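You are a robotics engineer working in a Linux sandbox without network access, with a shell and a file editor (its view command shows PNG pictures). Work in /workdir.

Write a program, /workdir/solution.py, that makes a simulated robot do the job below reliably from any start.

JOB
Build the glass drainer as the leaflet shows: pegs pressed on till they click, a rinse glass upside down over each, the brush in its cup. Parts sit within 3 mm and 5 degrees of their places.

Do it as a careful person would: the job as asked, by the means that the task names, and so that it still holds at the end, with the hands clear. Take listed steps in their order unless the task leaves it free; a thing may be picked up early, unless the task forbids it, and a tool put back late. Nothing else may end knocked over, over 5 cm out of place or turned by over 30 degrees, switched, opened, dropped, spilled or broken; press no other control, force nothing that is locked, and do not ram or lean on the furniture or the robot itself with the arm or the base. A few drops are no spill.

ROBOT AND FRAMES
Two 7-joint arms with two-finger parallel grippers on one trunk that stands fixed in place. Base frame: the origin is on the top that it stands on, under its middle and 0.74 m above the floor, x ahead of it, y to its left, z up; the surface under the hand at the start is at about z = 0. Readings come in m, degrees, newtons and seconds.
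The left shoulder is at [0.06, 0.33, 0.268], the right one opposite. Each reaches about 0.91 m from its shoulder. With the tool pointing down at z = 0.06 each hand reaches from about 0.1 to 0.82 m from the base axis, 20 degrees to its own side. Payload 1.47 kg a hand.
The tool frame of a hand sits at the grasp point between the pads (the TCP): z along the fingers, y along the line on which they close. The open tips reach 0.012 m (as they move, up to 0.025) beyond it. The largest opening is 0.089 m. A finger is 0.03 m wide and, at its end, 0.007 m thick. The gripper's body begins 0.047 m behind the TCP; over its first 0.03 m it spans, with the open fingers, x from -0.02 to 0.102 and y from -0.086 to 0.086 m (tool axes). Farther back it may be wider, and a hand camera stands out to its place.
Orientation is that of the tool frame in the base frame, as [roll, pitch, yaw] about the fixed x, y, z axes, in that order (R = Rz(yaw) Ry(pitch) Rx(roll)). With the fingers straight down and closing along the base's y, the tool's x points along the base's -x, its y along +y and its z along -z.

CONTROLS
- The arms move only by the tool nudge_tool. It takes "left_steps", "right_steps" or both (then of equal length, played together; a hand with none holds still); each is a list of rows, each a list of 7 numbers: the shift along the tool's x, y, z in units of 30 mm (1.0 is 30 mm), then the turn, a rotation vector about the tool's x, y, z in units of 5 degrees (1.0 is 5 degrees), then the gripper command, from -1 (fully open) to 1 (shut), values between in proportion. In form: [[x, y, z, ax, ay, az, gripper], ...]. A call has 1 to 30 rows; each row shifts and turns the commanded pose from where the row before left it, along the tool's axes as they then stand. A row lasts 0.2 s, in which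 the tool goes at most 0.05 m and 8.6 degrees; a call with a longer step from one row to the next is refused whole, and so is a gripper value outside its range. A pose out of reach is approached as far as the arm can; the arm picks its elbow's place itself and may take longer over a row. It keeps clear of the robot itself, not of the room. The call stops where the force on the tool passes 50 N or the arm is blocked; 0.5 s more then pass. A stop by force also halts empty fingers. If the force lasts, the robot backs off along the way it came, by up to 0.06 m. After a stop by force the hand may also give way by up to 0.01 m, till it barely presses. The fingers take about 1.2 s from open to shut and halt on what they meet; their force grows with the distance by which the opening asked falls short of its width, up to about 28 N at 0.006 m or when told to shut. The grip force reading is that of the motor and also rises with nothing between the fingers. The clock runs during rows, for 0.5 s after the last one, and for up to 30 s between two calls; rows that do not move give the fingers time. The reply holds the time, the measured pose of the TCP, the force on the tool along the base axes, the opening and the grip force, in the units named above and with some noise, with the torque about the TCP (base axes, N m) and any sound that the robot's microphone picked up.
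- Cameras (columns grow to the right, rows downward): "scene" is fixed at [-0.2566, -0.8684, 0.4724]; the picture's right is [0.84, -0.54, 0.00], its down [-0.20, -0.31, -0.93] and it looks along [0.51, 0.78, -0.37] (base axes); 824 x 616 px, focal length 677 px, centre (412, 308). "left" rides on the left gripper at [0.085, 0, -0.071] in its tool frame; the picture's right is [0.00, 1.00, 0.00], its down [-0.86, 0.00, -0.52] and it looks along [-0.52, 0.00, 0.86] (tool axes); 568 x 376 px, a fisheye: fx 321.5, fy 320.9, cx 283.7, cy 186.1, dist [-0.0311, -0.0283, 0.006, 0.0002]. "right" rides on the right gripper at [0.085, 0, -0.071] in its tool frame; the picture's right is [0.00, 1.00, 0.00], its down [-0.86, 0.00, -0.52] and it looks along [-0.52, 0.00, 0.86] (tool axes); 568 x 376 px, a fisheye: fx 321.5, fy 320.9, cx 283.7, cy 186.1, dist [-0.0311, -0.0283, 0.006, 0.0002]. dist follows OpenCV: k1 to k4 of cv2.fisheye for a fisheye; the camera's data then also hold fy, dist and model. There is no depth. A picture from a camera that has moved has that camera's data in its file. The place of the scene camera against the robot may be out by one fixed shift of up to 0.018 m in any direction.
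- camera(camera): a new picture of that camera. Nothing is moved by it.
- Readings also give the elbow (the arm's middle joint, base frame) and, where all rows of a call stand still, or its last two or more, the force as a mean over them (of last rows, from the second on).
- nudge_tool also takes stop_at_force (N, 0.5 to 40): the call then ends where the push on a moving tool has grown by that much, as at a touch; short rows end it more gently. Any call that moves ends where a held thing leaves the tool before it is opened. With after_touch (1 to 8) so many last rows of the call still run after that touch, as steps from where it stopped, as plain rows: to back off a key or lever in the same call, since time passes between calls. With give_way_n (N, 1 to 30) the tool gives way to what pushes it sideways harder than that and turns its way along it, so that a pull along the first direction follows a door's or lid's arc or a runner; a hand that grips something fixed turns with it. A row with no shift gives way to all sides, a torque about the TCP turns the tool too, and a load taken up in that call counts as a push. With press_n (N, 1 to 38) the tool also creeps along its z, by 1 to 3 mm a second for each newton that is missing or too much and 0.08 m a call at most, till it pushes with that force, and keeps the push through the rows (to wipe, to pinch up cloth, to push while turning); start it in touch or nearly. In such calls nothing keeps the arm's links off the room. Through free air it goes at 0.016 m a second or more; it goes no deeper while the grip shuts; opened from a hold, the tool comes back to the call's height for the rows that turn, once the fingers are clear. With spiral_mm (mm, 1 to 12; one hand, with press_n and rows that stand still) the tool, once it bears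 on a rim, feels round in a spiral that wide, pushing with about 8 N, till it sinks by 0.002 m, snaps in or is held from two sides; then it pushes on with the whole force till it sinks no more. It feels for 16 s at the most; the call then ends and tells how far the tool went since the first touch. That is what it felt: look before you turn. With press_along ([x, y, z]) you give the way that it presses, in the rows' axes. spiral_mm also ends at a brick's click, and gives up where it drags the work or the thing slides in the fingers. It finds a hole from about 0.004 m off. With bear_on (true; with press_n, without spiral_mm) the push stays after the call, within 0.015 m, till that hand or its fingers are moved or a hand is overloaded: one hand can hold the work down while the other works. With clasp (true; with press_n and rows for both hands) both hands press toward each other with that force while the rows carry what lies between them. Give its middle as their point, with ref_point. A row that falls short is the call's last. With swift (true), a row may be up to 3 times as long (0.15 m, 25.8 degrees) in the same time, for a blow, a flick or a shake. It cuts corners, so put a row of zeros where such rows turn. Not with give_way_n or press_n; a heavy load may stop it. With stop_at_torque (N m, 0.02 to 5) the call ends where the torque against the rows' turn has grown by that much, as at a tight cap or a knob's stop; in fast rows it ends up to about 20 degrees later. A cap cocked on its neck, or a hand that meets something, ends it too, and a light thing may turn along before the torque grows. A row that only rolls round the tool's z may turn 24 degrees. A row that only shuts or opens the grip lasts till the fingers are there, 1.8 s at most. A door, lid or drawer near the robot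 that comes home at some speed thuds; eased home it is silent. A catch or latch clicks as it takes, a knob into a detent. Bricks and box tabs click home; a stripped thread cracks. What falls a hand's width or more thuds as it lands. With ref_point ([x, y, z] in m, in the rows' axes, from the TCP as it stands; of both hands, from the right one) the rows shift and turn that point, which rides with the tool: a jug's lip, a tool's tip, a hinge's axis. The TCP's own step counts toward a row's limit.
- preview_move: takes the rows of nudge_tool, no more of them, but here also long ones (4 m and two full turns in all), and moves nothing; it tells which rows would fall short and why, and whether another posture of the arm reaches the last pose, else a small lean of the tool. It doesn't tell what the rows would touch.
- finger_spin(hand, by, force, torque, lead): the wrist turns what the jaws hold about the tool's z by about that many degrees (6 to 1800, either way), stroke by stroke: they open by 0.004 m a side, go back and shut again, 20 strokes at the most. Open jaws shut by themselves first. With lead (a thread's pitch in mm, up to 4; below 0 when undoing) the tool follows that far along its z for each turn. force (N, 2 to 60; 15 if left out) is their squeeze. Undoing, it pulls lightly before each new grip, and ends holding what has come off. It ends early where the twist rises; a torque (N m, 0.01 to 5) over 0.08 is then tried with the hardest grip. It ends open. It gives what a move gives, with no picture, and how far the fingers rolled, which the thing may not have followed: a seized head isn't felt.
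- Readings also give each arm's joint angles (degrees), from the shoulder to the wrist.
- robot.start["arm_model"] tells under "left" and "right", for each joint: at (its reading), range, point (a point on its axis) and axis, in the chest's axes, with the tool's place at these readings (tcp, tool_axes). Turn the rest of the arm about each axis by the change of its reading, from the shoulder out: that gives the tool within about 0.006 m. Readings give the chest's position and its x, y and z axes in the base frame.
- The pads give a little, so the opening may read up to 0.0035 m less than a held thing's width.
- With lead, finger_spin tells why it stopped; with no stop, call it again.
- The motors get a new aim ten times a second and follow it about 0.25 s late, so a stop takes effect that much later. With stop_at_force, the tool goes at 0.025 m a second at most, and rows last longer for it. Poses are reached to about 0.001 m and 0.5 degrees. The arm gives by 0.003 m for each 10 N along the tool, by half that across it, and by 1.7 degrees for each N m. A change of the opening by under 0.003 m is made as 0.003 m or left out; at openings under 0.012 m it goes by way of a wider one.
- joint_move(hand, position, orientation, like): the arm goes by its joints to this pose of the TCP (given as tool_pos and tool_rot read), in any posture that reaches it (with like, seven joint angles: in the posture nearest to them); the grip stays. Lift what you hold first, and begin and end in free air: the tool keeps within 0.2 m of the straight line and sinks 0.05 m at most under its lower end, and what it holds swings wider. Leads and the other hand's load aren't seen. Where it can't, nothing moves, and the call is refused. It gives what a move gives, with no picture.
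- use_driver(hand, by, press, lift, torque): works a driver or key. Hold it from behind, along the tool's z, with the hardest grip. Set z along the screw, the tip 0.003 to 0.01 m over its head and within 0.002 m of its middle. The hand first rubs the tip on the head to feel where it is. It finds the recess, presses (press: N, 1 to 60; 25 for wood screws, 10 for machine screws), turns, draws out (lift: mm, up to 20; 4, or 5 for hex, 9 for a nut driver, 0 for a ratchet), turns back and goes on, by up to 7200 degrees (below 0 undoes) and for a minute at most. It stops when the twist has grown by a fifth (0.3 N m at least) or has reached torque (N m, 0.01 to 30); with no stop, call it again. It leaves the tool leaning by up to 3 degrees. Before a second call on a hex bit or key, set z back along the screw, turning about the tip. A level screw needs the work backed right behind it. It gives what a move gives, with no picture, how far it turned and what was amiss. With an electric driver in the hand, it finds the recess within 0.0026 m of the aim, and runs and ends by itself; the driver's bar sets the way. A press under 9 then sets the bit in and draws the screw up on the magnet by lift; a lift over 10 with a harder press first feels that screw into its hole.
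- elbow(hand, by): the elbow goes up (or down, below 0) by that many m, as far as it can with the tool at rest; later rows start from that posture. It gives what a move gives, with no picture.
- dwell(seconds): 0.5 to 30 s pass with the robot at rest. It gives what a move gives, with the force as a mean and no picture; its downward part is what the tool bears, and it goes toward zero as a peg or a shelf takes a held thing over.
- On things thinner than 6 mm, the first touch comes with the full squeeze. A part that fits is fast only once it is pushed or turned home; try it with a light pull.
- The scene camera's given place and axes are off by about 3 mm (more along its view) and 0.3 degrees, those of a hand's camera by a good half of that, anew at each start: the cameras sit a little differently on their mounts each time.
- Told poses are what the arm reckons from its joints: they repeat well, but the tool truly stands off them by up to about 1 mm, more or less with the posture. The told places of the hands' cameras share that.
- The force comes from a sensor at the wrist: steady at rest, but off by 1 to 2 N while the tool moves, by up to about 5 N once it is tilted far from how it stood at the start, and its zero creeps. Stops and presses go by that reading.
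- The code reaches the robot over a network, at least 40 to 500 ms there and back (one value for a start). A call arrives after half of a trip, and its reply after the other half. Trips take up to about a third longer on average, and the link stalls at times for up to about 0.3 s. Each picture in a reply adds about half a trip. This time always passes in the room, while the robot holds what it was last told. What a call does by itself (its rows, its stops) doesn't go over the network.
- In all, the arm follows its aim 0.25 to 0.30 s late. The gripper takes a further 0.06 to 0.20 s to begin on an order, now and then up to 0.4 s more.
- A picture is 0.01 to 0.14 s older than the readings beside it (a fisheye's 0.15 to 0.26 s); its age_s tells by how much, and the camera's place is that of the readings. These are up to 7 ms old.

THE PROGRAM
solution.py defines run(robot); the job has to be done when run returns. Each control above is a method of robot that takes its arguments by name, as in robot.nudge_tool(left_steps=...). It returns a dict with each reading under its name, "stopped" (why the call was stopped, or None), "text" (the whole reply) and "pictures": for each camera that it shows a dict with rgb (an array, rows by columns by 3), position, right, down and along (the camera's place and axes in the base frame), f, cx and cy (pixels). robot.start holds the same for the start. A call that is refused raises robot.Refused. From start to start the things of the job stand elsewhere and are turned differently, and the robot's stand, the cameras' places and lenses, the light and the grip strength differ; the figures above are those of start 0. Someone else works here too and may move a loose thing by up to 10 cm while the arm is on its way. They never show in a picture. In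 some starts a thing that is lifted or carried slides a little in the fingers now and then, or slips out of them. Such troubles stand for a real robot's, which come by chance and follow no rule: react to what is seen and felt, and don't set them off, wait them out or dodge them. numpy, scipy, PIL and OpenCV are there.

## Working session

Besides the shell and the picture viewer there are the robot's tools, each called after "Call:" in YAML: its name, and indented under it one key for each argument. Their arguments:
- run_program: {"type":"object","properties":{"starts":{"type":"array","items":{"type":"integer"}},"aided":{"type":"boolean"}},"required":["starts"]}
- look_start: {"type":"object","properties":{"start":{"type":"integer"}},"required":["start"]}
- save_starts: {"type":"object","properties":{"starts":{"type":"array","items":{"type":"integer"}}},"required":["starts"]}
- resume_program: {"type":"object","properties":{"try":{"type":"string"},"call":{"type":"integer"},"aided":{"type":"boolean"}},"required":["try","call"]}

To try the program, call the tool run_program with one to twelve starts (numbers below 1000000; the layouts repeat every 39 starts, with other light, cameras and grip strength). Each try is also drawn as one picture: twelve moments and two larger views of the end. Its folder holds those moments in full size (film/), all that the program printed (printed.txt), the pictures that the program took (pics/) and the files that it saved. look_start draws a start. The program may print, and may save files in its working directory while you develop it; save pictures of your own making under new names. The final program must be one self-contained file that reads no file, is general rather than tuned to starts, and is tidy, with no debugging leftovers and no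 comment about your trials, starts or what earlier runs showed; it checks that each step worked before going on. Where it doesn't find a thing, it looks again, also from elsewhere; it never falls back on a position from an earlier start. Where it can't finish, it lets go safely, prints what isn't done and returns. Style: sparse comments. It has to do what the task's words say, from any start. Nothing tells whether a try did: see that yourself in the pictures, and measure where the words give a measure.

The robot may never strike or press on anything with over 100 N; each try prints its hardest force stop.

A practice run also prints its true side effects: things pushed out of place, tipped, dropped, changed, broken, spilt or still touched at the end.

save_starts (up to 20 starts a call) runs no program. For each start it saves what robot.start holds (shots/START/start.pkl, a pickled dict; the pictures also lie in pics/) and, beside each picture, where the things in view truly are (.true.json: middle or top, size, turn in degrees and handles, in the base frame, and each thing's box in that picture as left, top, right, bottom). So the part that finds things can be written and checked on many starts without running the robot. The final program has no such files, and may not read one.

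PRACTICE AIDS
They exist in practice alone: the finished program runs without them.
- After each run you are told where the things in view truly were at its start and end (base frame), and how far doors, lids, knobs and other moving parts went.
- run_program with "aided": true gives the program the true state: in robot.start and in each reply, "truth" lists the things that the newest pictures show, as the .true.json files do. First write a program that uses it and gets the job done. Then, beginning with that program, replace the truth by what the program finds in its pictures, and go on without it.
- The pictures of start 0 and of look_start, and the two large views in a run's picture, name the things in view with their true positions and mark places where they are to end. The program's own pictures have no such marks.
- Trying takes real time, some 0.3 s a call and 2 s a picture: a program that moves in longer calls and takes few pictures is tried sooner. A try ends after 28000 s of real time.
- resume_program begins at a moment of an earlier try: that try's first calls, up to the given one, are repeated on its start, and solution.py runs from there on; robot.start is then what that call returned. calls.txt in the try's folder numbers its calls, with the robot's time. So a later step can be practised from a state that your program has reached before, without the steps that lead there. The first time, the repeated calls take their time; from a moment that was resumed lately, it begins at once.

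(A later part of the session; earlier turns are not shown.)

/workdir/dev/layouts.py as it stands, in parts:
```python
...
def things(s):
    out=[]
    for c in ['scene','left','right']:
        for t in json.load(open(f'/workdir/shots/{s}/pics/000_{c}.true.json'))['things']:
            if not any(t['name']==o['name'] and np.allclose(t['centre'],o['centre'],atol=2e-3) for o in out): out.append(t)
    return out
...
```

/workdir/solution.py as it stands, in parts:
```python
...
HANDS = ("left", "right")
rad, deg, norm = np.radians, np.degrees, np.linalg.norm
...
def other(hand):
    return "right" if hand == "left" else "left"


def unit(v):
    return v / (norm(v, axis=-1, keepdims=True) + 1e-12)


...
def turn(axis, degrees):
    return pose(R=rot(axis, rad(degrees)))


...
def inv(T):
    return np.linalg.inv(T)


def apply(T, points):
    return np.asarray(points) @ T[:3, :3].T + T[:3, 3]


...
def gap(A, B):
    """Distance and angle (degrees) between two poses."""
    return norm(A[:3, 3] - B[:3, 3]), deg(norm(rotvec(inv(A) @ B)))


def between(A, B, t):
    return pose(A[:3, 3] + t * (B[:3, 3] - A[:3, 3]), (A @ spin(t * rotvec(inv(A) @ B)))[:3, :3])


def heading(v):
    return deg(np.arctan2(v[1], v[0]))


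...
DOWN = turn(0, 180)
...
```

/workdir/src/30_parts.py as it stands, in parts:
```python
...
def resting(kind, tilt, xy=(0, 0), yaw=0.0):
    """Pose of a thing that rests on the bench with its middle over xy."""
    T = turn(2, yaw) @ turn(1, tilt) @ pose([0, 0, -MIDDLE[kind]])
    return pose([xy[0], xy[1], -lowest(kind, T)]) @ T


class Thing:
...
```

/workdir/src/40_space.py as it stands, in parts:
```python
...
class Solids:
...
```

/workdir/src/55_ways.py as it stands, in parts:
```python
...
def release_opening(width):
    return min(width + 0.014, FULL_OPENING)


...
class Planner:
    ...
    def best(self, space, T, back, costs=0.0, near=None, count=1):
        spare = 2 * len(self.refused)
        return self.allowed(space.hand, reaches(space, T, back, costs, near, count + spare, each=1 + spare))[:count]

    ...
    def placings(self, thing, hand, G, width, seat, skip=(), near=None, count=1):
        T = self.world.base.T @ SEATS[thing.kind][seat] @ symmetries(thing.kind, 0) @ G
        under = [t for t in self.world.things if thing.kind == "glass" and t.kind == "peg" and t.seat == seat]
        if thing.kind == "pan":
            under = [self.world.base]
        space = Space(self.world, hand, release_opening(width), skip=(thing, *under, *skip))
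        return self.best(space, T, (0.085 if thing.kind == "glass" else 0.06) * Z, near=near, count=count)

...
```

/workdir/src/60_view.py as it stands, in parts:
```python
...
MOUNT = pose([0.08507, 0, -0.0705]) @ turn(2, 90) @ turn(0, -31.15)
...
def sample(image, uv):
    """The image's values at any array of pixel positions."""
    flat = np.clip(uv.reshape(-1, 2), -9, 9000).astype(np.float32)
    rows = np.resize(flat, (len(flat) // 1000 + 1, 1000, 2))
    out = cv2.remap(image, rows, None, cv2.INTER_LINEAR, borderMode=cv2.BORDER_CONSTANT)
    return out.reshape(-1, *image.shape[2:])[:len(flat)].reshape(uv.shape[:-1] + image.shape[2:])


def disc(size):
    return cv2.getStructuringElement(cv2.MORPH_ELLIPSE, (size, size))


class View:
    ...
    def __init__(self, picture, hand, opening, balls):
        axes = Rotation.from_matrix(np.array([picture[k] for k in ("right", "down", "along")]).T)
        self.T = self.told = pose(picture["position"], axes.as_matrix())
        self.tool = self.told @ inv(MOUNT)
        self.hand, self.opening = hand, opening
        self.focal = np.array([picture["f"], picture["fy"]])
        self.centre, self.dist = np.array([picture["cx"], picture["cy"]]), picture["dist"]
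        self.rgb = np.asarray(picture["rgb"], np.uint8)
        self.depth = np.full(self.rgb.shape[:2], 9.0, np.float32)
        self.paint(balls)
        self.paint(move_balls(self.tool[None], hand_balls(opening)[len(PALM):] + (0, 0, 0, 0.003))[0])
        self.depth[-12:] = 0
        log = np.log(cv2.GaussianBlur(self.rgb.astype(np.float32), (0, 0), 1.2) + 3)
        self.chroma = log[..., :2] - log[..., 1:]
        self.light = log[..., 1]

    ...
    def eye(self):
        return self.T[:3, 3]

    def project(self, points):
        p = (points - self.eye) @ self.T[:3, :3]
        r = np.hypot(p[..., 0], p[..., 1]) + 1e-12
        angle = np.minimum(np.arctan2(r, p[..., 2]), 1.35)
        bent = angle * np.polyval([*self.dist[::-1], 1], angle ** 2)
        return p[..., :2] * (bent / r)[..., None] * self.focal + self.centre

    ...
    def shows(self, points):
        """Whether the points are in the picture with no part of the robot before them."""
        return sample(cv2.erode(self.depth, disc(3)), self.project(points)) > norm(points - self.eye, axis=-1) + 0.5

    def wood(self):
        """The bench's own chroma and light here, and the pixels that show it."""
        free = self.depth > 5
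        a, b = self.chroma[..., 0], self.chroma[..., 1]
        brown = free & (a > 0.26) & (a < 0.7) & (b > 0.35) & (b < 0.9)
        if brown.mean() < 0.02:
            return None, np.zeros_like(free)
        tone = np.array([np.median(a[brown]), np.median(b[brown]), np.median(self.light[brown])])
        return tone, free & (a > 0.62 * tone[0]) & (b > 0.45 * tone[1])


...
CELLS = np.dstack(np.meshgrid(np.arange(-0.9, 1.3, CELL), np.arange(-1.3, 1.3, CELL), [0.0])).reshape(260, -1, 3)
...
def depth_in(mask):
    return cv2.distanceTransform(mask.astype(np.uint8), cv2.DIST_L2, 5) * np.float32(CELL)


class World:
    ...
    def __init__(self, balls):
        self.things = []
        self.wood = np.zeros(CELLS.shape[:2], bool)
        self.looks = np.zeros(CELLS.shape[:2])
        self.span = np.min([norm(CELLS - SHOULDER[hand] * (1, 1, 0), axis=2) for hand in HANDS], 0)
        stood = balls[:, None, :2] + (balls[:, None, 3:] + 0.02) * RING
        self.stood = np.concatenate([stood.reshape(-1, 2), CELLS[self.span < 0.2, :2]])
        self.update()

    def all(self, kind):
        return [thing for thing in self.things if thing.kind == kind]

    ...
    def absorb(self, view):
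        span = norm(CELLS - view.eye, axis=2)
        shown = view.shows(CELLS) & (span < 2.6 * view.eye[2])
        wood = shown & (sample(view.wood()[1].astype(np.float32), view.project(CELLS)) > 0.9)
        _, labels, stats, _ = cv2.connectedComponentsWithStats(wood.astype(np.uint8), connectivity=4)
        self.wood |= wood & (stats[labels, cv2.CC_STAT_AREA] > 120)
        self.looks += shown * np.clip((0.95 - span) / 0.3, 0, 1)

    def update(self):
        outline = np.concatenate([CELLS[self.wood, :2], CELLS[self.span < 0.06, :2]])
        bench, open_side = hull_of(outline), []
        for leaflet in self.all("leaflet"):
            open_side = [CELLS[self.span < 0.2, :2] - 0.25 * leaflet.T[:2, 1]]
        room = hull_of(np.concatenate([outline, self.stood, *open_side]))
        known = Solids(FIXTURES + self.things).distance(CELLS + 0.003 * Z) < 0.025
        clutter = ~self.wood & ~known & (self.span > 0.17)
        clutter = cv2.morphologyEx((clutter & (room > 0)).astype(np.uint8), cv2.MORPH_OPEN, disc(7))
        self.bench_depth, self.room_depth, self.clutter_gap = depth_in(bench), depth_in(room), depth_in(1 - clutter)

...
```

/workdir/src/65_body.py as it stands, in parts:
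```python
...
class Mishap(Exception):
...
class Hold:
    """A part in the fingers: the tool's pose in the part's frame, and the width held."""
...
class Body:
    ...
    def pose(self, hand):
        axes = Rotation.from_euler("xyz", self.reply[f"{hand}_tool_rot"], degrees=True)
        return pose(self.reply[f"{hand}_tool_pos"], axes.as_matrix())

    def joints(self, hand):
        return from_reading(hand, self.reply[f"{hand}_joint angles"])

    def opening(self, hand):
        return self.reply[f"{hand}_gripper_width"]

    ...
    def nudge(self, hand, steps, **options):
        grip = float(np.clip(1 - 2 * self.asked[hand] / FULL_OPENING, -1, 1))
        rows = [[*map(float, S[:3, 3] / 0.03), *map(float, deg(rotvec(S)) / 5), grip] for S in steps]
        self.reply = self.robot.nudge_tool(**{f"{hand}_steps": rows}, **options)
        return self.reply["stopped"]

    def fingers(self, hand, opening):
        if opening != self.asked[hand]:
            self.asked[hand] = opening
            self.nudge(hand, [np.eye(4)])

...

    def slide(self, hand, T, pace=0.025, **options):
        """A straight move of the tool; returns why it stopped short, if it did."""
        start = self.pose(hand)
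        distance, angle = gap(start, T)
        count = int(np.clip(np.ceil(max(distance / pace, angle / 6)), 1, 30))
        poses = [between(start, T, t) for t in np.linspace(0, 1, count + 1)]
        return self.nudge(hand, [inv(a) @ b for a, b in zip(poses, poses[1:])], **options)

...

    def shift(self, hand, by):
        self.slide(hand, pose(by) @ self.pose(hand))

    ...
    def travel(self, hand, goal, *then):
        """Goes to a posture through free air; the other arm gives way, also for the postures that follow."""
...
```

```bash
cd /workdir; df -h . | tail -1; python3 - <<'E'
s=open('src/60_view.py').read()
s=s.replace('''        self.depth[-12:] = 0
''','''        self.depth[-12:] = 0
        self.free = (self.depth > 5).astype(np.float32)
''')
s=s.replace('''        """Whether the points are in the picture with no part of the robot before them."""
        return sample(cv2.erode(self.depth, disc(3)), self.project(points)) > norm(points - self.eye, axis=-1) + 0.5
''','''        """Whether the points are in the picture and clear of the robot."""
        return sample(self.free, self.project(points)) > 0.99
''')
s=s.replace('''        free = self.depth > 5
        a, b''','''        free = self.free > 0
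        a, b''')
s=s.replace('''        self.wood = np.zeros(CELLS.shape[:2], bool)
        self.looks = np.zeros(CELLS.shape[:2])
''','''        self.wood, self.looks = np.zeros((2, *CELLS.shape[:2]))
''')
s=s.replace('''        self.wood |= wood & (stats[labels, cv2.CC_STAT_AREA] > 120)
        self.looks += shown * np.clip((0.95 - span) / 0.3, 0, 1)
''','''        worth = np.clip((0.95 - span) / 0.3, 0.1, 1)
        self.wood += worth * (wood & (stats[labels, cv2.CC_STAT_AREA] > 120))
        self.looks += worth * shown
''')
s=s.replace("CELLS[self.wood, :2]","CELLS[self.wood > 0, :2]")
s=s.replace('''        known = Solids(FIXTURES + self.things).distance(CELLS + 0.003 * Z) < 0.025
        clutter = ~self.wood & ~known & (self.span > 0.17)
''','''        self.known = Solids(FIXTURES + self.things).distance(CELLS + 0.003 * Z) < 0.025
        clutter = (self.wood == 0) & ~self.known & (self.span > 0.17)
''')
s+='''
    def unexplored(self):
        """How much each cell needs another look."""
        inside = self.bench_depth > 0
        edge = ~inside & (depth_in(~inside) < 0.15)
        need = inside * ~self.known * np.maximum(0, 1 - self.wood) + edge * np.maximum(0, 1 - 2 * self.looks)
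        return need * (self.span < 0.85)
'''
open('src/60_view.py','w').write(s)
s=open('src/65_body.py').read()
a=s.index('    def slide('); b=s.index('    def shift(')
s=s[:a]+'''    def slide(self, hand, *goals, pace=0.025, **options):
        """Straight moves of the tool; returns why they stopped short, if they did."""
        poses = [self.pose(hand)]
        for goal in goals:
            distance, angle = gap(poses[-1], goal)
            count = int(np.clip(np.ceil(max(distance / pace, angle / 6)), 1, 30 // len(goals)))
            poses += [between(poses[-1], goal, (i + 1) / count) for i in range(count)]
        return self.nudge(hand, [inv(a) @ b for a, b in zip(poses, poses[1:])], **options)

    def move(self, hand, *goals, **options):
        stopped = self.slide(hand, *goals, **options)
        if stopped or gap(self.pose(hand), goals[-1])[0] > 0.008:
            raise Mishap(f"the {hand} hand stopped short ({stopped})")

'''+s[b:]
open('src/65_body.py','w').write(s)
E
cat > src/75_sight.py <<'E'


# ---------------------------------------------------------------- looking

VANTAGES = np.array([turn(2, bearing) @ turn(0, slant) @ DOWN @ turn(2, roll)
                     for slant in (8, 25, 42) for bearing in range(0, 360, 30) for roll in range(0, 360, 45)])


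class Sight:
    def __init__(self, body):
        self.body, self.world = body, body.world
        self.views = []

    def snap(self, hand, picture=None):
        view = self.body.view(hand, picture)
        self.views.append(view)
        return view

    def look(self, target, distance, hands=HANDS, unlike=()):
        """A picture of the target from the easiest place that differs from the given views, or None."""
        body, found = self.body, []
        cameras = np.concatenate([pose(target) @ VANTAGES @ pose(-distance * s * Z) @ turn(0, -6) for s in (1, 1.25)])
        T, eyes = cameras @ inv(MOUNT), cameras[:, :3, 3]
        costs = 2 * (1 + T[:, 2, 2]) + 0.5 * (np.arange(len(T)) >= len(VANTAGES))
        for view in unlike:
            costs += 4 * np.exp(30 * (unit(eyes - target) @ unit(view.eye - target) - 1))
        tall = Solids(FIXTURES + self.world.all("leaflet"))
        costs += 6 * (tall.distance(np.linspace(target + 0.02 * Z, eyes, 14)[1:]).min(0) < 0.015)
        for hand in hands:
            space = body.space(hand, alone=True)
            found += [(r.cost, hand, r) for r in body.planner.best(space, T, 0 * Z, costs, body.joints(hand), 2)]
        for _, hand, reach in sorted(found, key=lambda f: f[0]):
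            try:
                body.travel(hand, reach.q)
            except Mishap:
                continue
            return self.snap(hand)
        return None

    def survey(self):
        world, tried = self.world, np.zeros(CELLS.shape[:2])
        for _ in range(20):
            need = cv2.GaussianBlur(world.unexplored() * 0.4 ** tried, (0, 0), 8)
            if need.max() < 0.14:
                break
            target = CELLS.reshape(-1, 3)[need.argmax()]
            tried += norm(CELLS - target, axis=2) < 0.17
            near = [view for view in self.views if view.shows(target)]
            view = self.look(target, 0.46, unlike=near)
            if view:
                world.absorb(view)
                self.detect()
                world.update()

    def begin(self):
        body = self.body
        for hand in HANDS:
            self.world.absorb(self.snap(hand, body.robot.start["pictures"][hand]))
        for hand in HANDS:
            body.shift(hand, max(0.0, 0.36 - body.pose(hand)[2, 3]) * Z)
            self.world.absorb(self.snap(hand))
        self.detect()
        self.world.update()
        self.survey()
E
cat > src/80_job.py <<'E'


# ---------------------------------------------------------------- the job

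class Job:
    def __init__(self, robot):
        self.body = Body(robot)
        self.world, self.planner = self.body.world, self.body.planner
        self.sight = Sight(self.body)

    def clasp(self, hand, thing, G, width):
        body = self.body
        body.fingers(hand, 0.0)
        if abs(body.opening(hand) + 0.0015 - width) > 0.005:
            raise Mishap(f"the {hand} fingers did not close on the {thing.kind}")
        body.holds[hand] = Hold(thing, G, width)

    def take(self, way):
        body, thing, hand, grip = self.body, way.thing, way.hand, way.grip
        body.fingers(hand, grip.opening)
        body.travel(hand, way.pick.q_hover, way.pick.q)
        planned, back = thing.T, way.pick.hover[:3, 3] - way.pick.T[:3, 3]
        for start, end in ((1, 0.55), (0.55, 0)):
            self.sight.confirm(thing, hand)
            distance, angle = gap(planned, thing.T)
            if distance > 0.012 or angle > 12:
                raise Mishap(f"the {thing.kind} is not where it was")
            T = thing.T @ inv(planned) @ way.pick.T
            body.move(hand, pose(start * back) @ T, pose(end * back) @ T, stop_at_force=6)
        self.clasp(hand, thing, grip.T, grip.width)
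        self.world.things.remove(thing)
        body.move(hand, pose(0.015 * Z) @ T, pose(back) @ T)

    def lower(self, hand, T):
        """Lowers a held part until it bears; returns how far short of T the tool stopped."""
        body = self.body
        above = pose((body.pose(hand)[2, 3] - T[2, 3]) * Z) @ T
        if not body.slide(hand, above, pose(0.004 * Z) @ T, pace=0.01, stop_at_force=4):
            body.slide(hand, pose(-0.003 * Z) @ T, pace=0.001, stop_at_force=3)
        return body.pose(hand)[2, 3] - T[2, 3]

    def release(self, hand, T, back):
        body, hold = self.body, self.body.holds[hand]
        body.fingers(hand, release_opening(hold.width))
        body.holds[hand], hold.thing.T = None, T
        self.world.things.append(hold.thing)
        body.move(hand, pose(back) @ body.pose(hand))

    def set_down(self, hand, put, rest):
        body, hold = self.body, self.body.holds[hand]
        body.travel(hand, put.q_hover, put.q)
        self.lower(hand, put.T)
        T = put.T @ inv(hold.G)
        kind = hold.thing.kind
        self.release(hand, resting(kind, rest, apply(T, MIDDLE[kind] * Z), heading(T[:3, 1]) - 90), 0.06 * Z)

    def hand_over(self, giver, grip):
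        body, taker, hold = self.body, other(giver), self.body.holds[giver]
        meetings = self.planner.meetings(hold.thing, giver, hold.G, hold.width, grip)
        if not meetings:
            raise Mishap("the hands find no place to meet")
        give, take = meetings[0]
        body.travel(giver, give.q)
        body.fingers(taker, grip.opening)
        body.travel(taker, take.q_hover)
        self.sight.snap(giver)
        self.sight.snap(taker)
        body.move(taker, take.T, stop_at_force=6)
        self.clasp(taker, hold.thing, inv(give.T @ inv(hold.G)) @ take.T, grip.width)
        body.fingers(giver, release_opening(hold.width))
        body.holds[giver] = None
        body.move(giver, give.hover)

    def seat(self, hand, seat):
        body, hold = self.body, self.body.holds[hand]
        thing, kind = hold.thing, hold.thing.kind
        puts = self.planner.placings(thing, hand, hold.G, hold.width, seat, near=body.joints(hand))
        if not puts:
            raise Mishap(f"the {hand} hand cannot bring the {kind} to its place")
        put = puts[0]
        body.travel(hand, put.q_hover, put.q)
        self.sight.snap(hand)
        short = self.lower(hand, put.T)
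        along = (-put.T[2, :3]).tolist()
        if kind == "peg" or short > 0.003:
            body.nudge(hand, [np.eye(4)] * 3, press_n=30 if kind == "peg" else 8, spiral_mm=4, press_along=along)
        self.release(hand, put.T @ inv(hold.G), put.hover[:3, 3] - put.T[:3, 3])
        thing.seat = seat
        self.sight.snap(hand)

    def choose(self, kind, seat):
        loose = [thing for thing in self.world.all(kind) if thing.seat is None]
        for stops in range(3):
            ways = [way for way in (self.planner.way(thing, seat, stops) for thing in loose) if way]
            if ways:
                return min(ways, key=lambda way: way.cost)
        raise Mishap(f"no {kind} can be brought to its place")

    def advance(self, kind, seat):
        way = self.choose(kind, seat)
        self.take(way)
        if way.stop:
            return self.set_down(way.hand, *way.stop)
        if way.second:
            self.hand_over(way.hand, way.second)
        self.seat(other(way.hand) if way.second else way.hand, seat)

    def work(self):
        self.sight.begin()
        for kind in SEATS:
            for seat in range(len(SEATS[kind])):
                while seat not in [thing.seat for thing in self.world.all(kind)]:
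                    self.advance(kind, seat)


def run(robot):
    Job(robot).work()
E
cat > dev/hook_log.py <<'E'


# ---- dev only: logging
import pickle, time, traceback, sys
LOG = []
VERBOSE = 1
class Spy:
    def __init__(s, r): s.r, s.start, s.Refused, s.n, s.last = r, r.start, r.Refused, 0, r.start
    def __getattr__(s, name):
        def call(**kw):
            s.n += 1; t = time.time()
            out = getattr(s.r, name)(**kw); s.last = out
            if name not in ('camera', 'dwell') and VERBOSE:
                h = kw.get('hand') or ('left' if 'left_steps' in kw else 'right')
                opt = {k: v for k, v in kw.items() if k not in ('left_steps', 'right_steps', 'hand', 'position', 'orientation', 'like', 'press_along')}
                txt = [l for l in out['text'].split('\n') if not l.startswith(('left_', 'right_', 'time', 'chest'))]
                fr = sys._getframe(1); who = []
                while fr and len(who) < 6: who.append(fr.f_code.co_name); fr = fr.f_back
                who = [w for w in who if w not in ('nudge', 'slide', 'move', 'walk', 'work', 'run', 'advance')][:2]
                print(f"#{s.n} t{out['time']:.0f} {name[:5]} {h[0]} {'<'.join(who)} {opt or ''} p{out[h+'_tool_pos']} F{out[h+'_wrist_force']} w{out[h+'_gripper_width']}", ' '.join(txt)[:300])
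            return out
        return call
_view = Body.view
def view(self, hand, picture=None):
    v = _view(self, hand, picture)
    v.truth = self.robot.last.get('truth'); v.n = 0 if picture else self.robot.n
    fr = sys._getframe(1); who = []
    while fr and len(who) < 5: who.append(fr.f_code.co_name); fr = fr.f_back
    LOG.append(dict(n=v.n, hand=hand, reply={k: x for k, x in self.reply.items() if k.startswith(HANDS)}, truth=v.truth, who=who,
        holds={h: x and (x.thing.kind, x.G, x.width) for h, x in self.holds.items()}, things=[(t.kind, t.T, t.seat) for t in self.world.things]))
    return v
Body.view = view
def dump_world(w, name):
    im = np.dstack([(w.clutter_gap == 0) * 255, np.clip(w.wood, 0, 2) * 60 + (w.wood > 0) * 80, (w.room_depth > 0) * 80 + w.known * 170]).astype(np.uint8)
    cv2.imwrite(name, cv2.resize(im[::-1], None, fx=2, fy=2, interpolation=0))
def run(robot):
    job = Job(Spy(robot)); t = time.time()
    try: MAIN(job)
    except Exception: traceback.print_exc(file=sys.stdout)
    print('calls', job.body.robot.n, 'pictures', len(LOG), 'wall %.0f cpu %.0f' % (time.time() - t, time.process_time()))
    pickle.dump(LOG, open('log.pkl', 'wb')); dump_world(job.world, 'world.png')
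MAIN = Job.work
E
cat > dev/hook_true.py <<'E'


# ---- dev only: truth in place of sight
KIND={'drip pan':'pan','rinse glass':'glass','glass brush':'brush','drying peg':'peg','drainer base':'base','glass drainer leaflet':'leaflet'}
def from_truth(t):
    k=KIND[t['name']]; tilt=min(RESTS[k],key=lambda r:abs(r-t['tilt']))
    return Thing(k,resting(k,tilt,t['centre'][:2],t['yaw'] if tilt not in (0,180) or k in('base','pan') else 0)) if k!='leaflet' else Thing(k,pose([*t['centre'][:2],0])@turn(2,t['yaw']))
def detect(self):
    for v in self.views:
        for t in v.truth:
            if t['name'] in KIND:
                n=from_truth(t)
                if not any(norm(o.middle-n.middle)<.02 for o in self.world.all(n.kind)): self.world.things.append(n)
def confirm(self,thing,hand):
    v=self.snap(hand)
    c=[from_truth(t) for t in v.truth if KIND.get(t['name'])==thing.kind]
    n=min(c,key=lambda n:norm(n.middle-thing.middle))
    if thing.rest in(0,180) and thing.kind!='pan' and n.rest==thing.rest: n.T=pose(n.T[:3,3],thing.T[:3,:3])
    print('  confirm',thing.kind,np.round(gap(n.T,thing.T),4)); thing.T=n.T
Sight.detect,Sight.confirm=detect,confirm
E
cat > dev/build.sh <<'E'
#!/bin/bash
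# usage: dev/build.sh [hook ...]
cd /workdir; cat src/*.py > solution.py; for h in "$@"; do cat dev/hook_$h.py >> solution.py; done; python3 -m py_compile solution.py && wc -l solution.py
E
chmod +x dev/build.sh; dev/build.sh log true; cat /tmp/off_*.txt | sort -n | tail -n +17
```

```text
/dev/vda        252G  1.6G   80G   2% /
1313 solution.py
22 52s pa:l0(0.2) pe:r14>69(3.1) pe:l0(1.1) pe:r14>69(3.2) pe:l0(1.1) pe:l0>0(3.5) pe:l14>69(3.1) pe:l0(1.1) gl:r0H0(0.0) gl:l14H0(1.1) gl:l14H0(1.6) br:r14(1.8)
23 50s pa:l0(0.2) pe:l24>67(3.7) pe:l0(2.2) pe:l35>67(4.1) pe:r0(2.5) pe:r14>69(5.7) pe:l0(2.3) gl:r0H0(0.0) gl:l0H0(0.0) gl:r0H0(0.0) br:r0(0.0)
24 83s pa:r0(0.5) pe:l14>69(3.1) pe:l0(1.1) pe:l0>0(3.1) pe:l14>69(3.1) pe:l0(1.1) pe:l15>15(3.7) pe:r14>69(3.1) pe:l0(1.1) gl:r0H0(0.0) gl:l0H0(0.6) gl:l14H0(1.3) br:r0(0.3)
25 55s pa:l0(0.1) pe:l24>67(2.8) pe:l0(1.2) pe:l14>69(3.4) pe:l0(1.2) pe:r0>0(3.1) pe:r24>67(2.7) pe:l0(1.1) gl:r0H0(0.0) gl:l0H0(0.0) gl:l0H0(0.5) br:l0(0.0)
```

Call:
run_program:
  starts: [2]
  aided: true

```text
start 2: the program ran to its end; ended at 335 s after 190 calls; force stops 0; side effects: dr glass1 is still touched; picture: runs/007_start2/film.png
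truly, at the start (base frame, m): drip pan middle [0.592, 0.537, 0.009], turned -123.0 degrees; rinse glass middle [0.18, 0.33, 0.036], turned 147.0 degrees; rinse glass middle [0.309, 0.052, 0.036], turned -145.0 degrees; rinse glass middle [0.159, 0.085, 0.036], turned -67.0 degrees; glass brush middle [0.35, -0.081, 0.06], turned -130.0 degrees; drying peg middle [0.719, 0.416, 0.014], turned 138.0 degrees; drying peg middle [0.357, 0.506, 0.014], turned 36.0 degrees; drying peg middle [0.344, 0.398, 0.014], turned 7.0 degrees; glass drainer leaflet middle [0.669, 0.086, 0.133], turned -134.0 degrees; drainer base middle [0.396, 0.241, 0.024], turned -135.0 degrees
truly, at the end (base frame, m): drip pan middle [0.411, 0.257, 0.031], turned -135.0 degrees; rinse glass middle [0.18, 0.33, 0.036], turned 147.0 degrees; rinse glass middle [0.31, 0.052, 0.11], turned -145.0 degrees; rinse glass middle [0.159, 0.085, 0.036], turned -67.0 degrees; glass brush middle [0.35, -0.081, 0.06], turned -130.0 degrees; drying peg middle [0.362, 0.207, 0.054], turned -72.0 degrees; drying peg middle [0.461, 0.306, 0.054], turned -74.0 degrees; drying peg middle [0.411, 0.256, 0.054], turned -68.0 degrees; drainer base middle [0.396, 0.241, 0.024], turned -135.0 degrees; glass drainer leaflet middle [0.669, 0.086, 0.133], turned -134.0 degrees
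.0, 0.2] w0.08 right joints allow a turn about the tool's z of: [60.0, -300.0]
#180 t322 joint l park<travel  p[0.3931, 0.3885, 0.3251] F[0.8, 0.4, 0.2] w0.0304 
#181 t324 joint r travel<take  p[0.3091, 0.0517, 0.1446] F[0.2, 0.0, 0.2] w0.08 
  confirm glass [0. 0.]
#184 t328 nudge r take {'stop_at_force': 6} p[0.3092, 0.0515, 0.1113] F[0.1, 0.2, 0.4] w0.08 right joints allow a turn about the tool's z of: [70.0, -280.0]
  confirm glass [0. 0.]
#187 t332 nudge r take {'stop_at_force': 6} p[0.3085, 0.0519, 0.0699] F[0.2, 0.1, 0.1] w0.08 right joints allow a turn about the tool's z of: [80.0, -320.0]
#188 t334 nudge r fingers<clasp  p[0.3085, 0.0519, 0.0699] F[0.5, 0.3, 0.4] w0.0556 right joints allow a turn about the tool's z of: [80.0, -320.0]
#189 t335 nudge r take  p[0.3093, 0.0513, 0.1438] F[0.4, 0.2, -0.9] w0.0556 right joints allow a turn about the tool's z of: [70.0, -270.0]
Traceback (most recent call last):
  File "solution.py", line 1023, in walk
    self.reply = self.robot.joint_move(hand=hand, position=T[:3, 3].tolist(),
                 ~~~~~~~~~~~~~~~~~~~~~^^^^^^^^^^^^^^^^^^^^^^^^^^^^^^^^^^^^^^^
  File "solution.py", line 1263, in call
    out = getattr(s.r, name)(**kw); s.last = out
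Refused: it found no way there; nothing moved

During handling of the above exception, another exception occurred:

Traceback (most recent call last):
  File "solution.py", line 1289, in run
    try: MAIN(job)
         ~~~~^^^^^
  File "solution.py", line 1247, in work
    self.advance(kind, seat)
    ~~~~~~~~~~~~^^^^^^^^^^^^
  File "solution.py", line 1239, in advance
    self.hand_over(way.hand, way.second)
    ~~~~~~~~~~~~~~^^^^^^^^^^^^^^^^^^^^^^
  File "solution.py", line 1197, in hand_over
    body.travel(giver, give.q)
    ~~~~~~~~~~~^^^^^^^^^^^^^^^
  File "solution.py", line 1050, in travel
    self.walk(hand, path)
    ~~~~~~~~~^^^^^^^^^^^^
  File "solution.py", line 1027, in walk
    raise Mishap(f"the {hand} arm refused a move ({refusal})")
<run_path>.Mishap: the right arm refused a move (it found no way there; nothing moved)
calls 190 pictures 35 wall 517 cpu 42
```

```bash
cd /workdir; sed -e 's/\(left\|right\) joints allow a turn about the tool.s z of: \[[^]]*\]//g' runs/007_start2/printed.txt | head -150 | cut -c1-330
```

```text
#1 t1 nudge l shift<begin  p[0.3617, 0.5282, 0.36] F[0.1, -0.1, 0.2] w0.0888 
#4 t4 nudge r shift<begin  p[0.4619, 0.0255, 0.3595] F[0.0, 0.1, -0.4] w0.0888 
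#7 t8 joint r travel<look  p[0.1928, -0.0283, 0.3405] F[-0.4, -0.3, -0.2] w0.0888 
#10 t11 joint l park<travel  p[0.3805, 0.1758, 0.7297] F[0.1, 0.4, 0.3] w0.0888 
#11 t14 joint l park<travel  p[0.0699, 0.2744, 1.004] F[-0.7, 1.5, 0.8] w0.0888 
#12 t16 joint r travel<look  p[0.1214, 0.0542, 0.3409] F[-0.3, 0.0, -0.1] w0.0888 
#13 t19 joint r travel<look  p[0.0042, 0.1154, 0.3464] F[-0.3, 0.2, -0.2] w0.0888 
#16 t24 joint r park<travel  p[0.4085, -0.1186, 0.7323] F[0.5, 0.7, 0.1] w0.0888 
#17 t26 joint r park<travel  p[0.1031, -0.3661, 1.0034] F[-0.5, 1.7, -0.2] w0.0888 
#18 t27 joint l travel<look  p[0.1629, -0.1291, 0.7825] F[-0.1, 0.6, 0.6] w0.0888 
#19 t29 joint l travel<look  p[0.2415, -0.2851, 0.3856] F[0.1, 0.2, 0.1] w0.0888 
#22 t34 joint l travel<look  p[0.5125, 0.1872, 0.3672] F[0.1, -0.2, -0.3] w0.0888 
#23 t37 joint l travel<look  p[0.2652, 0.5394, 0.2991] F[0.1, -0.2, 0.2] w0.0888 
#26 t42 joint l travel<look  p[0.2596, 0.2517, 0.3654] F[0.4, 0.0, -0.7] w0.0888 
#27 t44 joint l travel<look  p[0.0344, 0.1993, 0.3983] F[0.3, -0.3, -0.2] w0.0888 
#28 t46 joint l travel<look  p[-0.2149, 0.1944, 0.4363] F[-0.3, 0.0, 0.1] w0.0888 
#29 t48 joint l travel<look  p[-0.1951, 0.0272, 0.2921] F[0.2, 0.2, 0.0] w0.0888 
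#30 t50 joint l travel<look  p[-0.2761, 0.0505, 0.3777] F[-0.2, 0.7, 0.0] w0.0888 
#31 t51 joint l travel<look  p[-0.2136, 0.0941, 0.2899] F[-0.1, 0.0, -0.1] w0.0888 
#34 t56 joint l travel<look  p[-0.2658, 0.1099, 0.6226] F[-0.1, 0.8, 0.1] w0.0888 
#36 t58 joint l travel<look  p[-0.2408, 0.1319, 0.836] F[-0.2, 0.8, 0.3] w0.0888 
#37 t61 joint l travel<look  p[0.305, 0.1255, 1.0686] F[0.5, 2.1, -0.1] w0.0888 
#38 t62 joint l travel<look  p[0.7094, 0.3396, 0.7352] F[0.6, 0.7, -0.3] w0.0888 
#39 t64 joint l travel<look  p[0.5869, 0.7575, 0.3391] F[0.6, -0.2, -0.2] w0.0888 
#42 t68 joint r travel<look  p[0.24, -0.3858, 0.6079] F[-0.2, 0.6, 0.0] w0.0888 
#43 t70 joint r travel<look  p[0.2328, -0.3969, 0.3616] F[-0.4, 0.1, -0.1] w0.0888 
#46 t74 joint l travel<take  p[0.5917, 0.5377, 0.0911] F[0.1, -0.1, -0.1] w0.0888 
  confirm pan [0. 0.]
#49 t78 nudge l take {'stop_at_force': 6} p[0.5923, 0.5367, 0.057] F[0.2, -0.1, 0.0] w0.0888 
  confirm pan [0. 0.]
#52 t82 nudge l take {'stop_at_force': 6} p[0.5912, 0.5369, 0.0159] F[0.0, 0.0, -0.2] w0.0888 
#53 t84 nudge l fingers<clasp  p[0.5918, 0.537, 0.0164] F[0.4, 0.0, 0.6] w0.084 
#54 t85 nudge l take  p[0.5916, 0.5368, 0.09] F[0.3, -0.1, -1.4] w0.084 
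#55 t87 joint l travel<seat  p[0.4122, 0.2583, 0.094] F[0.4, -0.2, -0.9] w0.084 
#58 t91 nudge l lower<seat {'stop_at_force': 4} p[0.4143, 0.2575, 0.0603] F[0.2, -0.6, 0.4] w0.084  stopped in row 6 (left hand): the force on the tool changed by as much as was asked; the commanded pose now lies on the row's line, as far along as the tool got
#59 t95 nudge l seat<<module> {'press_n': 8, 'spiral_mm': 4} p[0.4112, 0.2567, 0.0382] F[0.5, -0.1, -0.3] w0.084  the left tool went since the first touch: [-0.0027, -0.0006, -0.0219] stopped in row 3 (left hand): it sank and bears again, or is held from two sides; the commanded pose is now the measured one
#60 t96 nudge l fingers<release  p[0.4112, 0.2568, 0.0381] F[0.3, 0.1, -0.2] w0.0888 
#61 t98 nudge l release<seat  p[0.411, 0.2571, 0.098] F[0.0, -0.1, -0.2] w0.0888 
#64 t112 nudge l fingers<take  p[0.4114, 0.2569, 0.0982] F[0.2, -0.2, 0.2] w0.0392 
#65 t115 joint l travel<take  p[0.3965, 0.5338, 0.1015] F[-0.1, 0.1, 0.2] w0.0392 
  confirm peg [0. 0.]
#68 t119 nudge l take {'stop_at_force': 6} p[0.3878, 0.5293, 0.0699] F[-0.1, 0.1, 0.1] w0.0392 
  confirm peg [0. 0.]
#71 t123 nudge l take {'stop_at_force': 6} p[0.3769, 0.5201, 0.0302] F[0.3, 0.2, 0.1] w0.0392 
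#72 t124 nudge l fingers<clasp  p[0.3769, 0.5202, 0.0303] F[0.3, 0.2, 0.2] w0.0172 
#73 t126 nudge l take  p[0.3962, 0.5347, 0.1023] F[-0.3, -0.1, 0.0] w0.0172 
#74 t127 joint l travel<set_down  p[0.3958, 0.535, 0.2221] F[0.1, 0.1, 0.0] w0.0172 
#75 t130 joint l travel<set_down  p[0.4506, 0.1535, 0.2246] F[1.1, 0.0, -0.4] w0.0172 
#76 t132 joint l travel<set_down  p[0.2109, -0.0791, 0.2294] F[1.2, 0.3, -0.9] w0.0172 
#77 t133 joint l travel<set_down  p[0.211, -0.0787, 0.1097] F[1.2, 0.0, -0.8] w0.0172 
#78 t136 nudge l lower<set_down {'stop_at_force': 4} p[0.2109, -0.0788, 0.0526] F[1.5, 0.2, -0.9] w0.0172 
#79 t138 nudge l lower<set_down {'stop_at_force': 3} p[0.2106, -0.0788, 0.0485] F[1.2, 0.1, -0.1] w0.0168  stopped in row 7 (left hand): the force on the tool changed by as much as was asked; the commanded pose now lies on the row's line, as far along as the tool got
#80 t140 nudge l fingers<release  p[0.2106, -0.0788, 0.0485] F[1.3, 0.0, -0.6] w0.0308 
#81 t141 nudge l release<set_down  p[0.2109, -0.0789, 0.1094] F[1.2, 0.3, -0.8] w0.0308 
#82 t144 nudge l fingers<take  p[0.2109, -0.0789, 0.1089] F[1.2, 0.3, -0.8] w0.0448 
#83 t146 joint r park<travel  p[0.4542, -0.1023, 0.7334] F[0.6, 0.9, 0.1] w0.0888 
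#84 t149 joint l travel<take  p[0.2001, -0.0594, 0.1264] F[0.6, 0.0, -0.2] w0.0448 
  confirm peg [0. 0.]
#87 t152 nudge l take {'stop_at_force': 6} p[0.2001, -0.0598, 0.0917] F[0.7, 0.1, -0.2] w0.0448 
  confirm peg [0. 0.]
#90 t156 nudge l take {'stop_at_force': 6} p[0.2001, -0.0602, 0.0512] F[0.2, 0.1, 0.0] w0.0448 
#91 t158 nudge l fingers<clasp  p[0.2, -0.06, 0.0508] F[0.1, 0.2, 0.3] w0.0168 
#92 t159 nudge l take  p[0.2002, -0.0595, 0.1263] F[0.4, 0.0, -0.1] w0.0168 
#93 t162 joint l travel<seat  p[0.463, 0.3071, 0.2516] F[0.3, 0.1, -0.2] w0.0168 
#94 t164 joint l travel<seat  p[0.4623, 0.3069, 0.1318] F[0.5, 0.0, -0.2] w0.0168 
#97 t168 nudge l lower<seat {'stop_at_force': 4} p[0.4621, 0.3074, 0.0933] F[0.4, 0.0, 0.0] w0.0168  stopped in row 7 (left hand): the force on the tool changed by as much as was asked; the commanded pose now lies on the row's line, as far along as the tool got
#98 t171 nudge l seat<<module> {'press_n': 30, 'spiral_mm': 4} p[0.4608, 0.3055, 0.0764] F[-0.5, -0.4, 1.0] w0.0168  the left tool went since the first touch: [-0.0018, -0.0012, -0.0162] heard: snap stopped in row 3 (left hand): it sank and bears again, or is held from two sides; the commanded pose is now the measured one
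#99 t172 nudge l fingers<release  p[0.4609, 0.3055, 0.0763] F[0.3, 0.0, 0.1] w0.0304 
#100 t173 nudge l release<seat  p[0.4612, 0.3058, 0.1365] F[0.5, -0.1, -0.5] w0.0304 
#103 t184 nudge l fingers<take  p[0.4611, 0.3058, 0.1363] F[0.4, -0.1, -0.3] w0.0396 
#104 t187 joint l travel<take  p[0.392, 0.4032, 0.101] F[0.3, 0.4, 0.0] w0.0396 
  confirm peg [0. 0.]
#107 t190 nudge l take {'stop_at_force': 6} p[0.3818, 0.4031, 0.0698] F[0.4, 0.4, 0.3] w0.0396 
  confirm peg [0. 0.]
#110 t194 nudge l take {'stop_at_force': 6} p[0.37, 0.401, 0.0301] F[0.6, 0.0, -0.2] w0.0396 
#111 t196 nudge l fingers<clasp  p[0.3701, 0.401, 0.0301] F[0.4, 0.0, 0.0] w0.0172 
#112 t198 nudge l take  p[0.3916, 0.4046, 0.1018] F[0.4, 0.0, 0.1] w0.0172 
#113 t199 joint l travel<set_down  p[0.3909, 0.405, 0.2217] F[0.6, 0.2, -0.1] w0.0172 
#114 t204 joint l travel<set_down  p[0.2113, -0.0786, 0.2295] F[1.6, 0.2, -0.5] w0.0168 
#115 t205 joint l travel<set_down  p[0.211, -0.0788, 0.1095] F[1.6, 0.0, -0.7] w0.0168 
#116 t208 nudge l lower<set_down {'stop_at_force': 4} p[0.2107, -0.0785, 0.0532] F[1.5, 0.3, -0.6] w0.0168 
#117 t210 nudge l lower<set_down {'stop_at_force': 3} p[0.2109, -0.0787, 0.0508] F[1.5, 0.2, 0.1] w0.0168  stopped in row 6 (left hand): the force on the tool changed by as much as was asked; the commanded pose now lies on the row's line, as far along as the tool got
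#118 t211 nudge l fingers<release  p[0.2109, -0.0787, 0.0507] F[1.5, 0.2, -0.7] w0.0308 
#119 t212 nudge l release<set_down  p[0.211, -0.0787, 0.1106] F[1.2, 0.3, -0.3] w0.0308 
#120 t214 nudge l fingers<take  p[0.211, -0.0789, 0.1106] F[1.3, 0.3, -0.4] w0.0448 
#121 t217 joint l travel<take  p[0.1999, -0.0598, 0.1259] F[0.8, 0.1, 0.0] w0.0448 
  confirm peg [0. 0.]
#124 t221 nudge l take {'stop_at_force': 6} p[0.2001, -0.06, 0.092] F[0.7, -0.1, -0.1] w0.0448 
  confirm peg [0. 0.]
#127 t224 nudge l take {'stop_at_force': 6} p[0.2002, -0.0592, 0.0509] F[0.4, 0.4, 0.1] w0.0448 
#128 t226 nudge l fingers<clasp  p[0.2001, -0.0591, 0.0507] F[0.5, 0.2, 0.2] w0.0168 
#129 t228 nudge l take  p[0.1995, -0.0606, 0.1263] F[0.2, 0.1, -0.3] w0.0168 
#130 t231 joint l travel<seat  p[0.4127, 0.2578, 0.2521] F[0.3, 0.1, 0.0] w0.0168 
#131 t232 joint l travel<seat  p[0.4126, 0.2572, 0.1318] F[0.6, -0.1, 0.3] w0.0168 
#134 t236 nudge l lower<seat {'stop_at_force': 4} p[0.4125, 0.2573, 0.0928] F[0.7, 0.0, 0.0] w0.0168  stopped in row 7 (left hand): the force on the tool changed by as much as was asked; the commanded pose now lies on the row's line, as far along as the tool got
#135 t240 nudge l seat<<module> {'press_n': 30, 'spiral_mm': 4} p[0.4116, 0.2562, 0.0759] F[0.5, -0.1, 1.0] w0.0168  the left tool went since the first touch: [-0.0011, -0.0011, -0.0128] heard: snap stopped in row 3 (left hand): it sank and bears again, or is held from two sides; the commanded pose is now the measured one
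#136 t241 nudge l fingers<release  p[0.4116, 0.2562, 0.0758] F[0.7, -0.1, -0.1] w0.0308 
#137 t242 nudge l release<seat  p[0.4116, 0.2562, 0.1363] F[0.6, 0.0, 0.5] w0.0308 
#140 t248 nudge l fingers<take  p[0.4115, 0.2562, 0.1358] F[0.5, 0.2, 0.3] w0.0396 
#141 t251 joint l travel<take  p[0.5652, 0.3178, 0.1372] F[0.2, 0.1, 0.1] w0.0396 
#142 t254 joint l travel<take  p[0.6903, 0.4417, 0.1031] F[0.3, 0.5, 0.1] w0.0396 
  confirm peg [0. 0.]
#145 t257 nudge l take {'stop_at_force': 6} p[0.6957, 0.437, 0.0703] F[0.3, 0.5, 0.1] w0.0396 
  confirm peg [0. 0.]
#148 t262 nudge l take {'stop_at_force': 6} p[0.7023, 0.4316, 0.0303] F[0.0, 0.3, 0.2] w0.0396 
#149 t263 nudge l fingers<clasp  p[0.7022, 0.4319, 0.0302] F[0.1, 0.3, 0.1] w0.0168 
#150 t265 nudge l take  p[0.6899, 0.4423, 0.1037] F[0.1, 0.5, -0.2] w0.0168 
#151 t267 joint l travel<set_down  p[0.6899, 0.4427, 0.2231] F[0.5, 0.5, -0.1] w0.0168 
#152 t270 joint l travel<set_down  p[0.444, 0.0457, 0.2554] F[0.9, -0.1, -0.9] w0.0168 
#153 t274 joint l travel<set_down  p[0.2066, -0.0715, 0.2324] F[1.7, 0.3, -0.8] w0.0168 
#154 t276 joint l travel<set_down  p[0.2068, -0.0712, 0.1128] F[1.7, 0.5, -0.8] w0.0168 
#155 t279 nudge l lower<set_down {'stop_at_force': 4} p[0.2052, -0.0708, 0.0572] F[1.4, 0.3, -0.6] w0.0168 
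#156 t281 nudge l lower<set_down {'stop_at_force': 3} p[0.2058, -0.0707, 0.0531] F[1.4, 0.4, 0.3] w0.0168  stopped in row 7 (left hand): the force on the tool changed by as much as was asked; the commanded pose now lies on the row's line, as far along as the tool got
#157 t282 nudge l fingers<release  p[0.2058, -0.0707, 0.0531] F[1.4, 0.4, -0.6] w0.0304 
#158 t284 nudge l release<set_down  p[0.2064, -0.0705, 0.1131] F[1.4, 0.5, -0.5] w0.0304 
#159 t286 nudge l fingers<take  p[0.2064, -0.0707, 0.1128] F[1.6, 0.4, -0.6] w0.0444 
#160 t288 joint l travel<take  p[0.1975, -0.0562, 0.1267] F[0.6, 0.4, -0.2] w0.0444 
  confirm peg [0.0049 0.    ]
#163 t292 nudge l take {'stop_at_force': 6} p[0.2004, -0.0607, 0.0924] F[0.7, 0.2, 0.0] w0.0444 
  confirm peg [0. 0.]
#166 t296 nudge l take {'stop_at_force': 6} p[0.2003, -0.059, 0.0505] F[0.7, 0.4, -0.1] w0.0444 
#167 t297 nudge l fingers<clasp  p[0.2001, -0.059, 0.0503] F[0.6, 0.3, 0.0] w0.0168 
#168 t299 nudge l take  p[0.1996, -0.0604, 0.1263] F[0.5, 0.4, 0.0] w0.0168 
#169 t301 joint l travel<seat  p[0.3635, 0.2086, 0.2523] F[0.5, 0.4, -0.1] w0.0168 
#170 t302 joint l travel<seat  p[0.363, 0.2082, 0.1319] F[0.5, -0.1, -0.4] w0.0168 
#173 t306 nudge l lower<seat {'stop_at_force': 4} p[0.3633, 0.2078, 0.0899] F[0.0, -0.4, -0.1] w0.0168  stopped in row 7 (left hand): the force on the tool changed by as much as was asked; the commanded pose now lies on the row's line, as far along as the tool got
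#174 t310 nudge l seat<<module> {'press_n': 30, 'spiral_mm': 4} p[0.3628, 0.2072, 0.0762] F[0.5, 0.0, 0.9] w0.0168  the left tool went since the first touch: [-0.001, -0.0007, -0.0125] heard: snap stopped in row 3 (left hand): it sank and bears again, or is held from two sides; the commanded pose is now the measured one
#175 t311 nudge l fingers<release  p[0.3628, 0.2072, 0.0761] F[0.6, 0.2, 0.0] w0.0304 
#176 t312 nudge l release<seat  p[0.3624, 0.2078, 0.1356] F[0.5, 0.4, 0.1] w0.0304 
#179 t320 nudge r fingers<take  p[0.4542, -0.1025, 0.7333] F[0.7, 1.0, 0.2] w0.08 
#180 t322 joint l park<travel  p[0.3931, 0.3885, 0.3251] F[0.8, 0.4, 0.2] w0.0304 
#181 t324 joint r travel<take  p[0.3091, 0.0517, 0.1446] F[0.2, 0.0, 0.2] w0.08 
  confirm glass [0. 0.]
#184 t328 nudge r take {'stop_at_force': 6} p[0.3092, 0.0515, 0.1113] F[0.1, 0.2, 0.4] w0.08 
  confirm glass [0. 0.]
#187 t332 nudge r take {'stop_at_force': 6} p[0.3085, 0.0519, 0.0699] F[0.2, 0.1, 0.1] w0.08 
#188 t334 nudge r fingers<clasp  p[0.3085, 0.0519, 0.0699] F[0.5, 0.3, 0.4] w0.0556 
#189 t335 nudge r take  p[0.3093, 0.0513, 0.1438] F[0.4, 0.2, -0.9] w0.0556 
Traceback (most recent call last):
  File "solution.py", line 1023, in walk
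    self.reply = self.robot.joint_move(hand=hand, position=T[:3, 3].tolist(),
                 ~~~~~~~~~~~~~~~~~~~~~^^^^^^^^^^^^^^^^^^^^^^^^^^^^^^^^^^^^^^^
  File "solution.py", line 1263, in call
    out = getattr(s.r, name)(**kw); s.last = out
```

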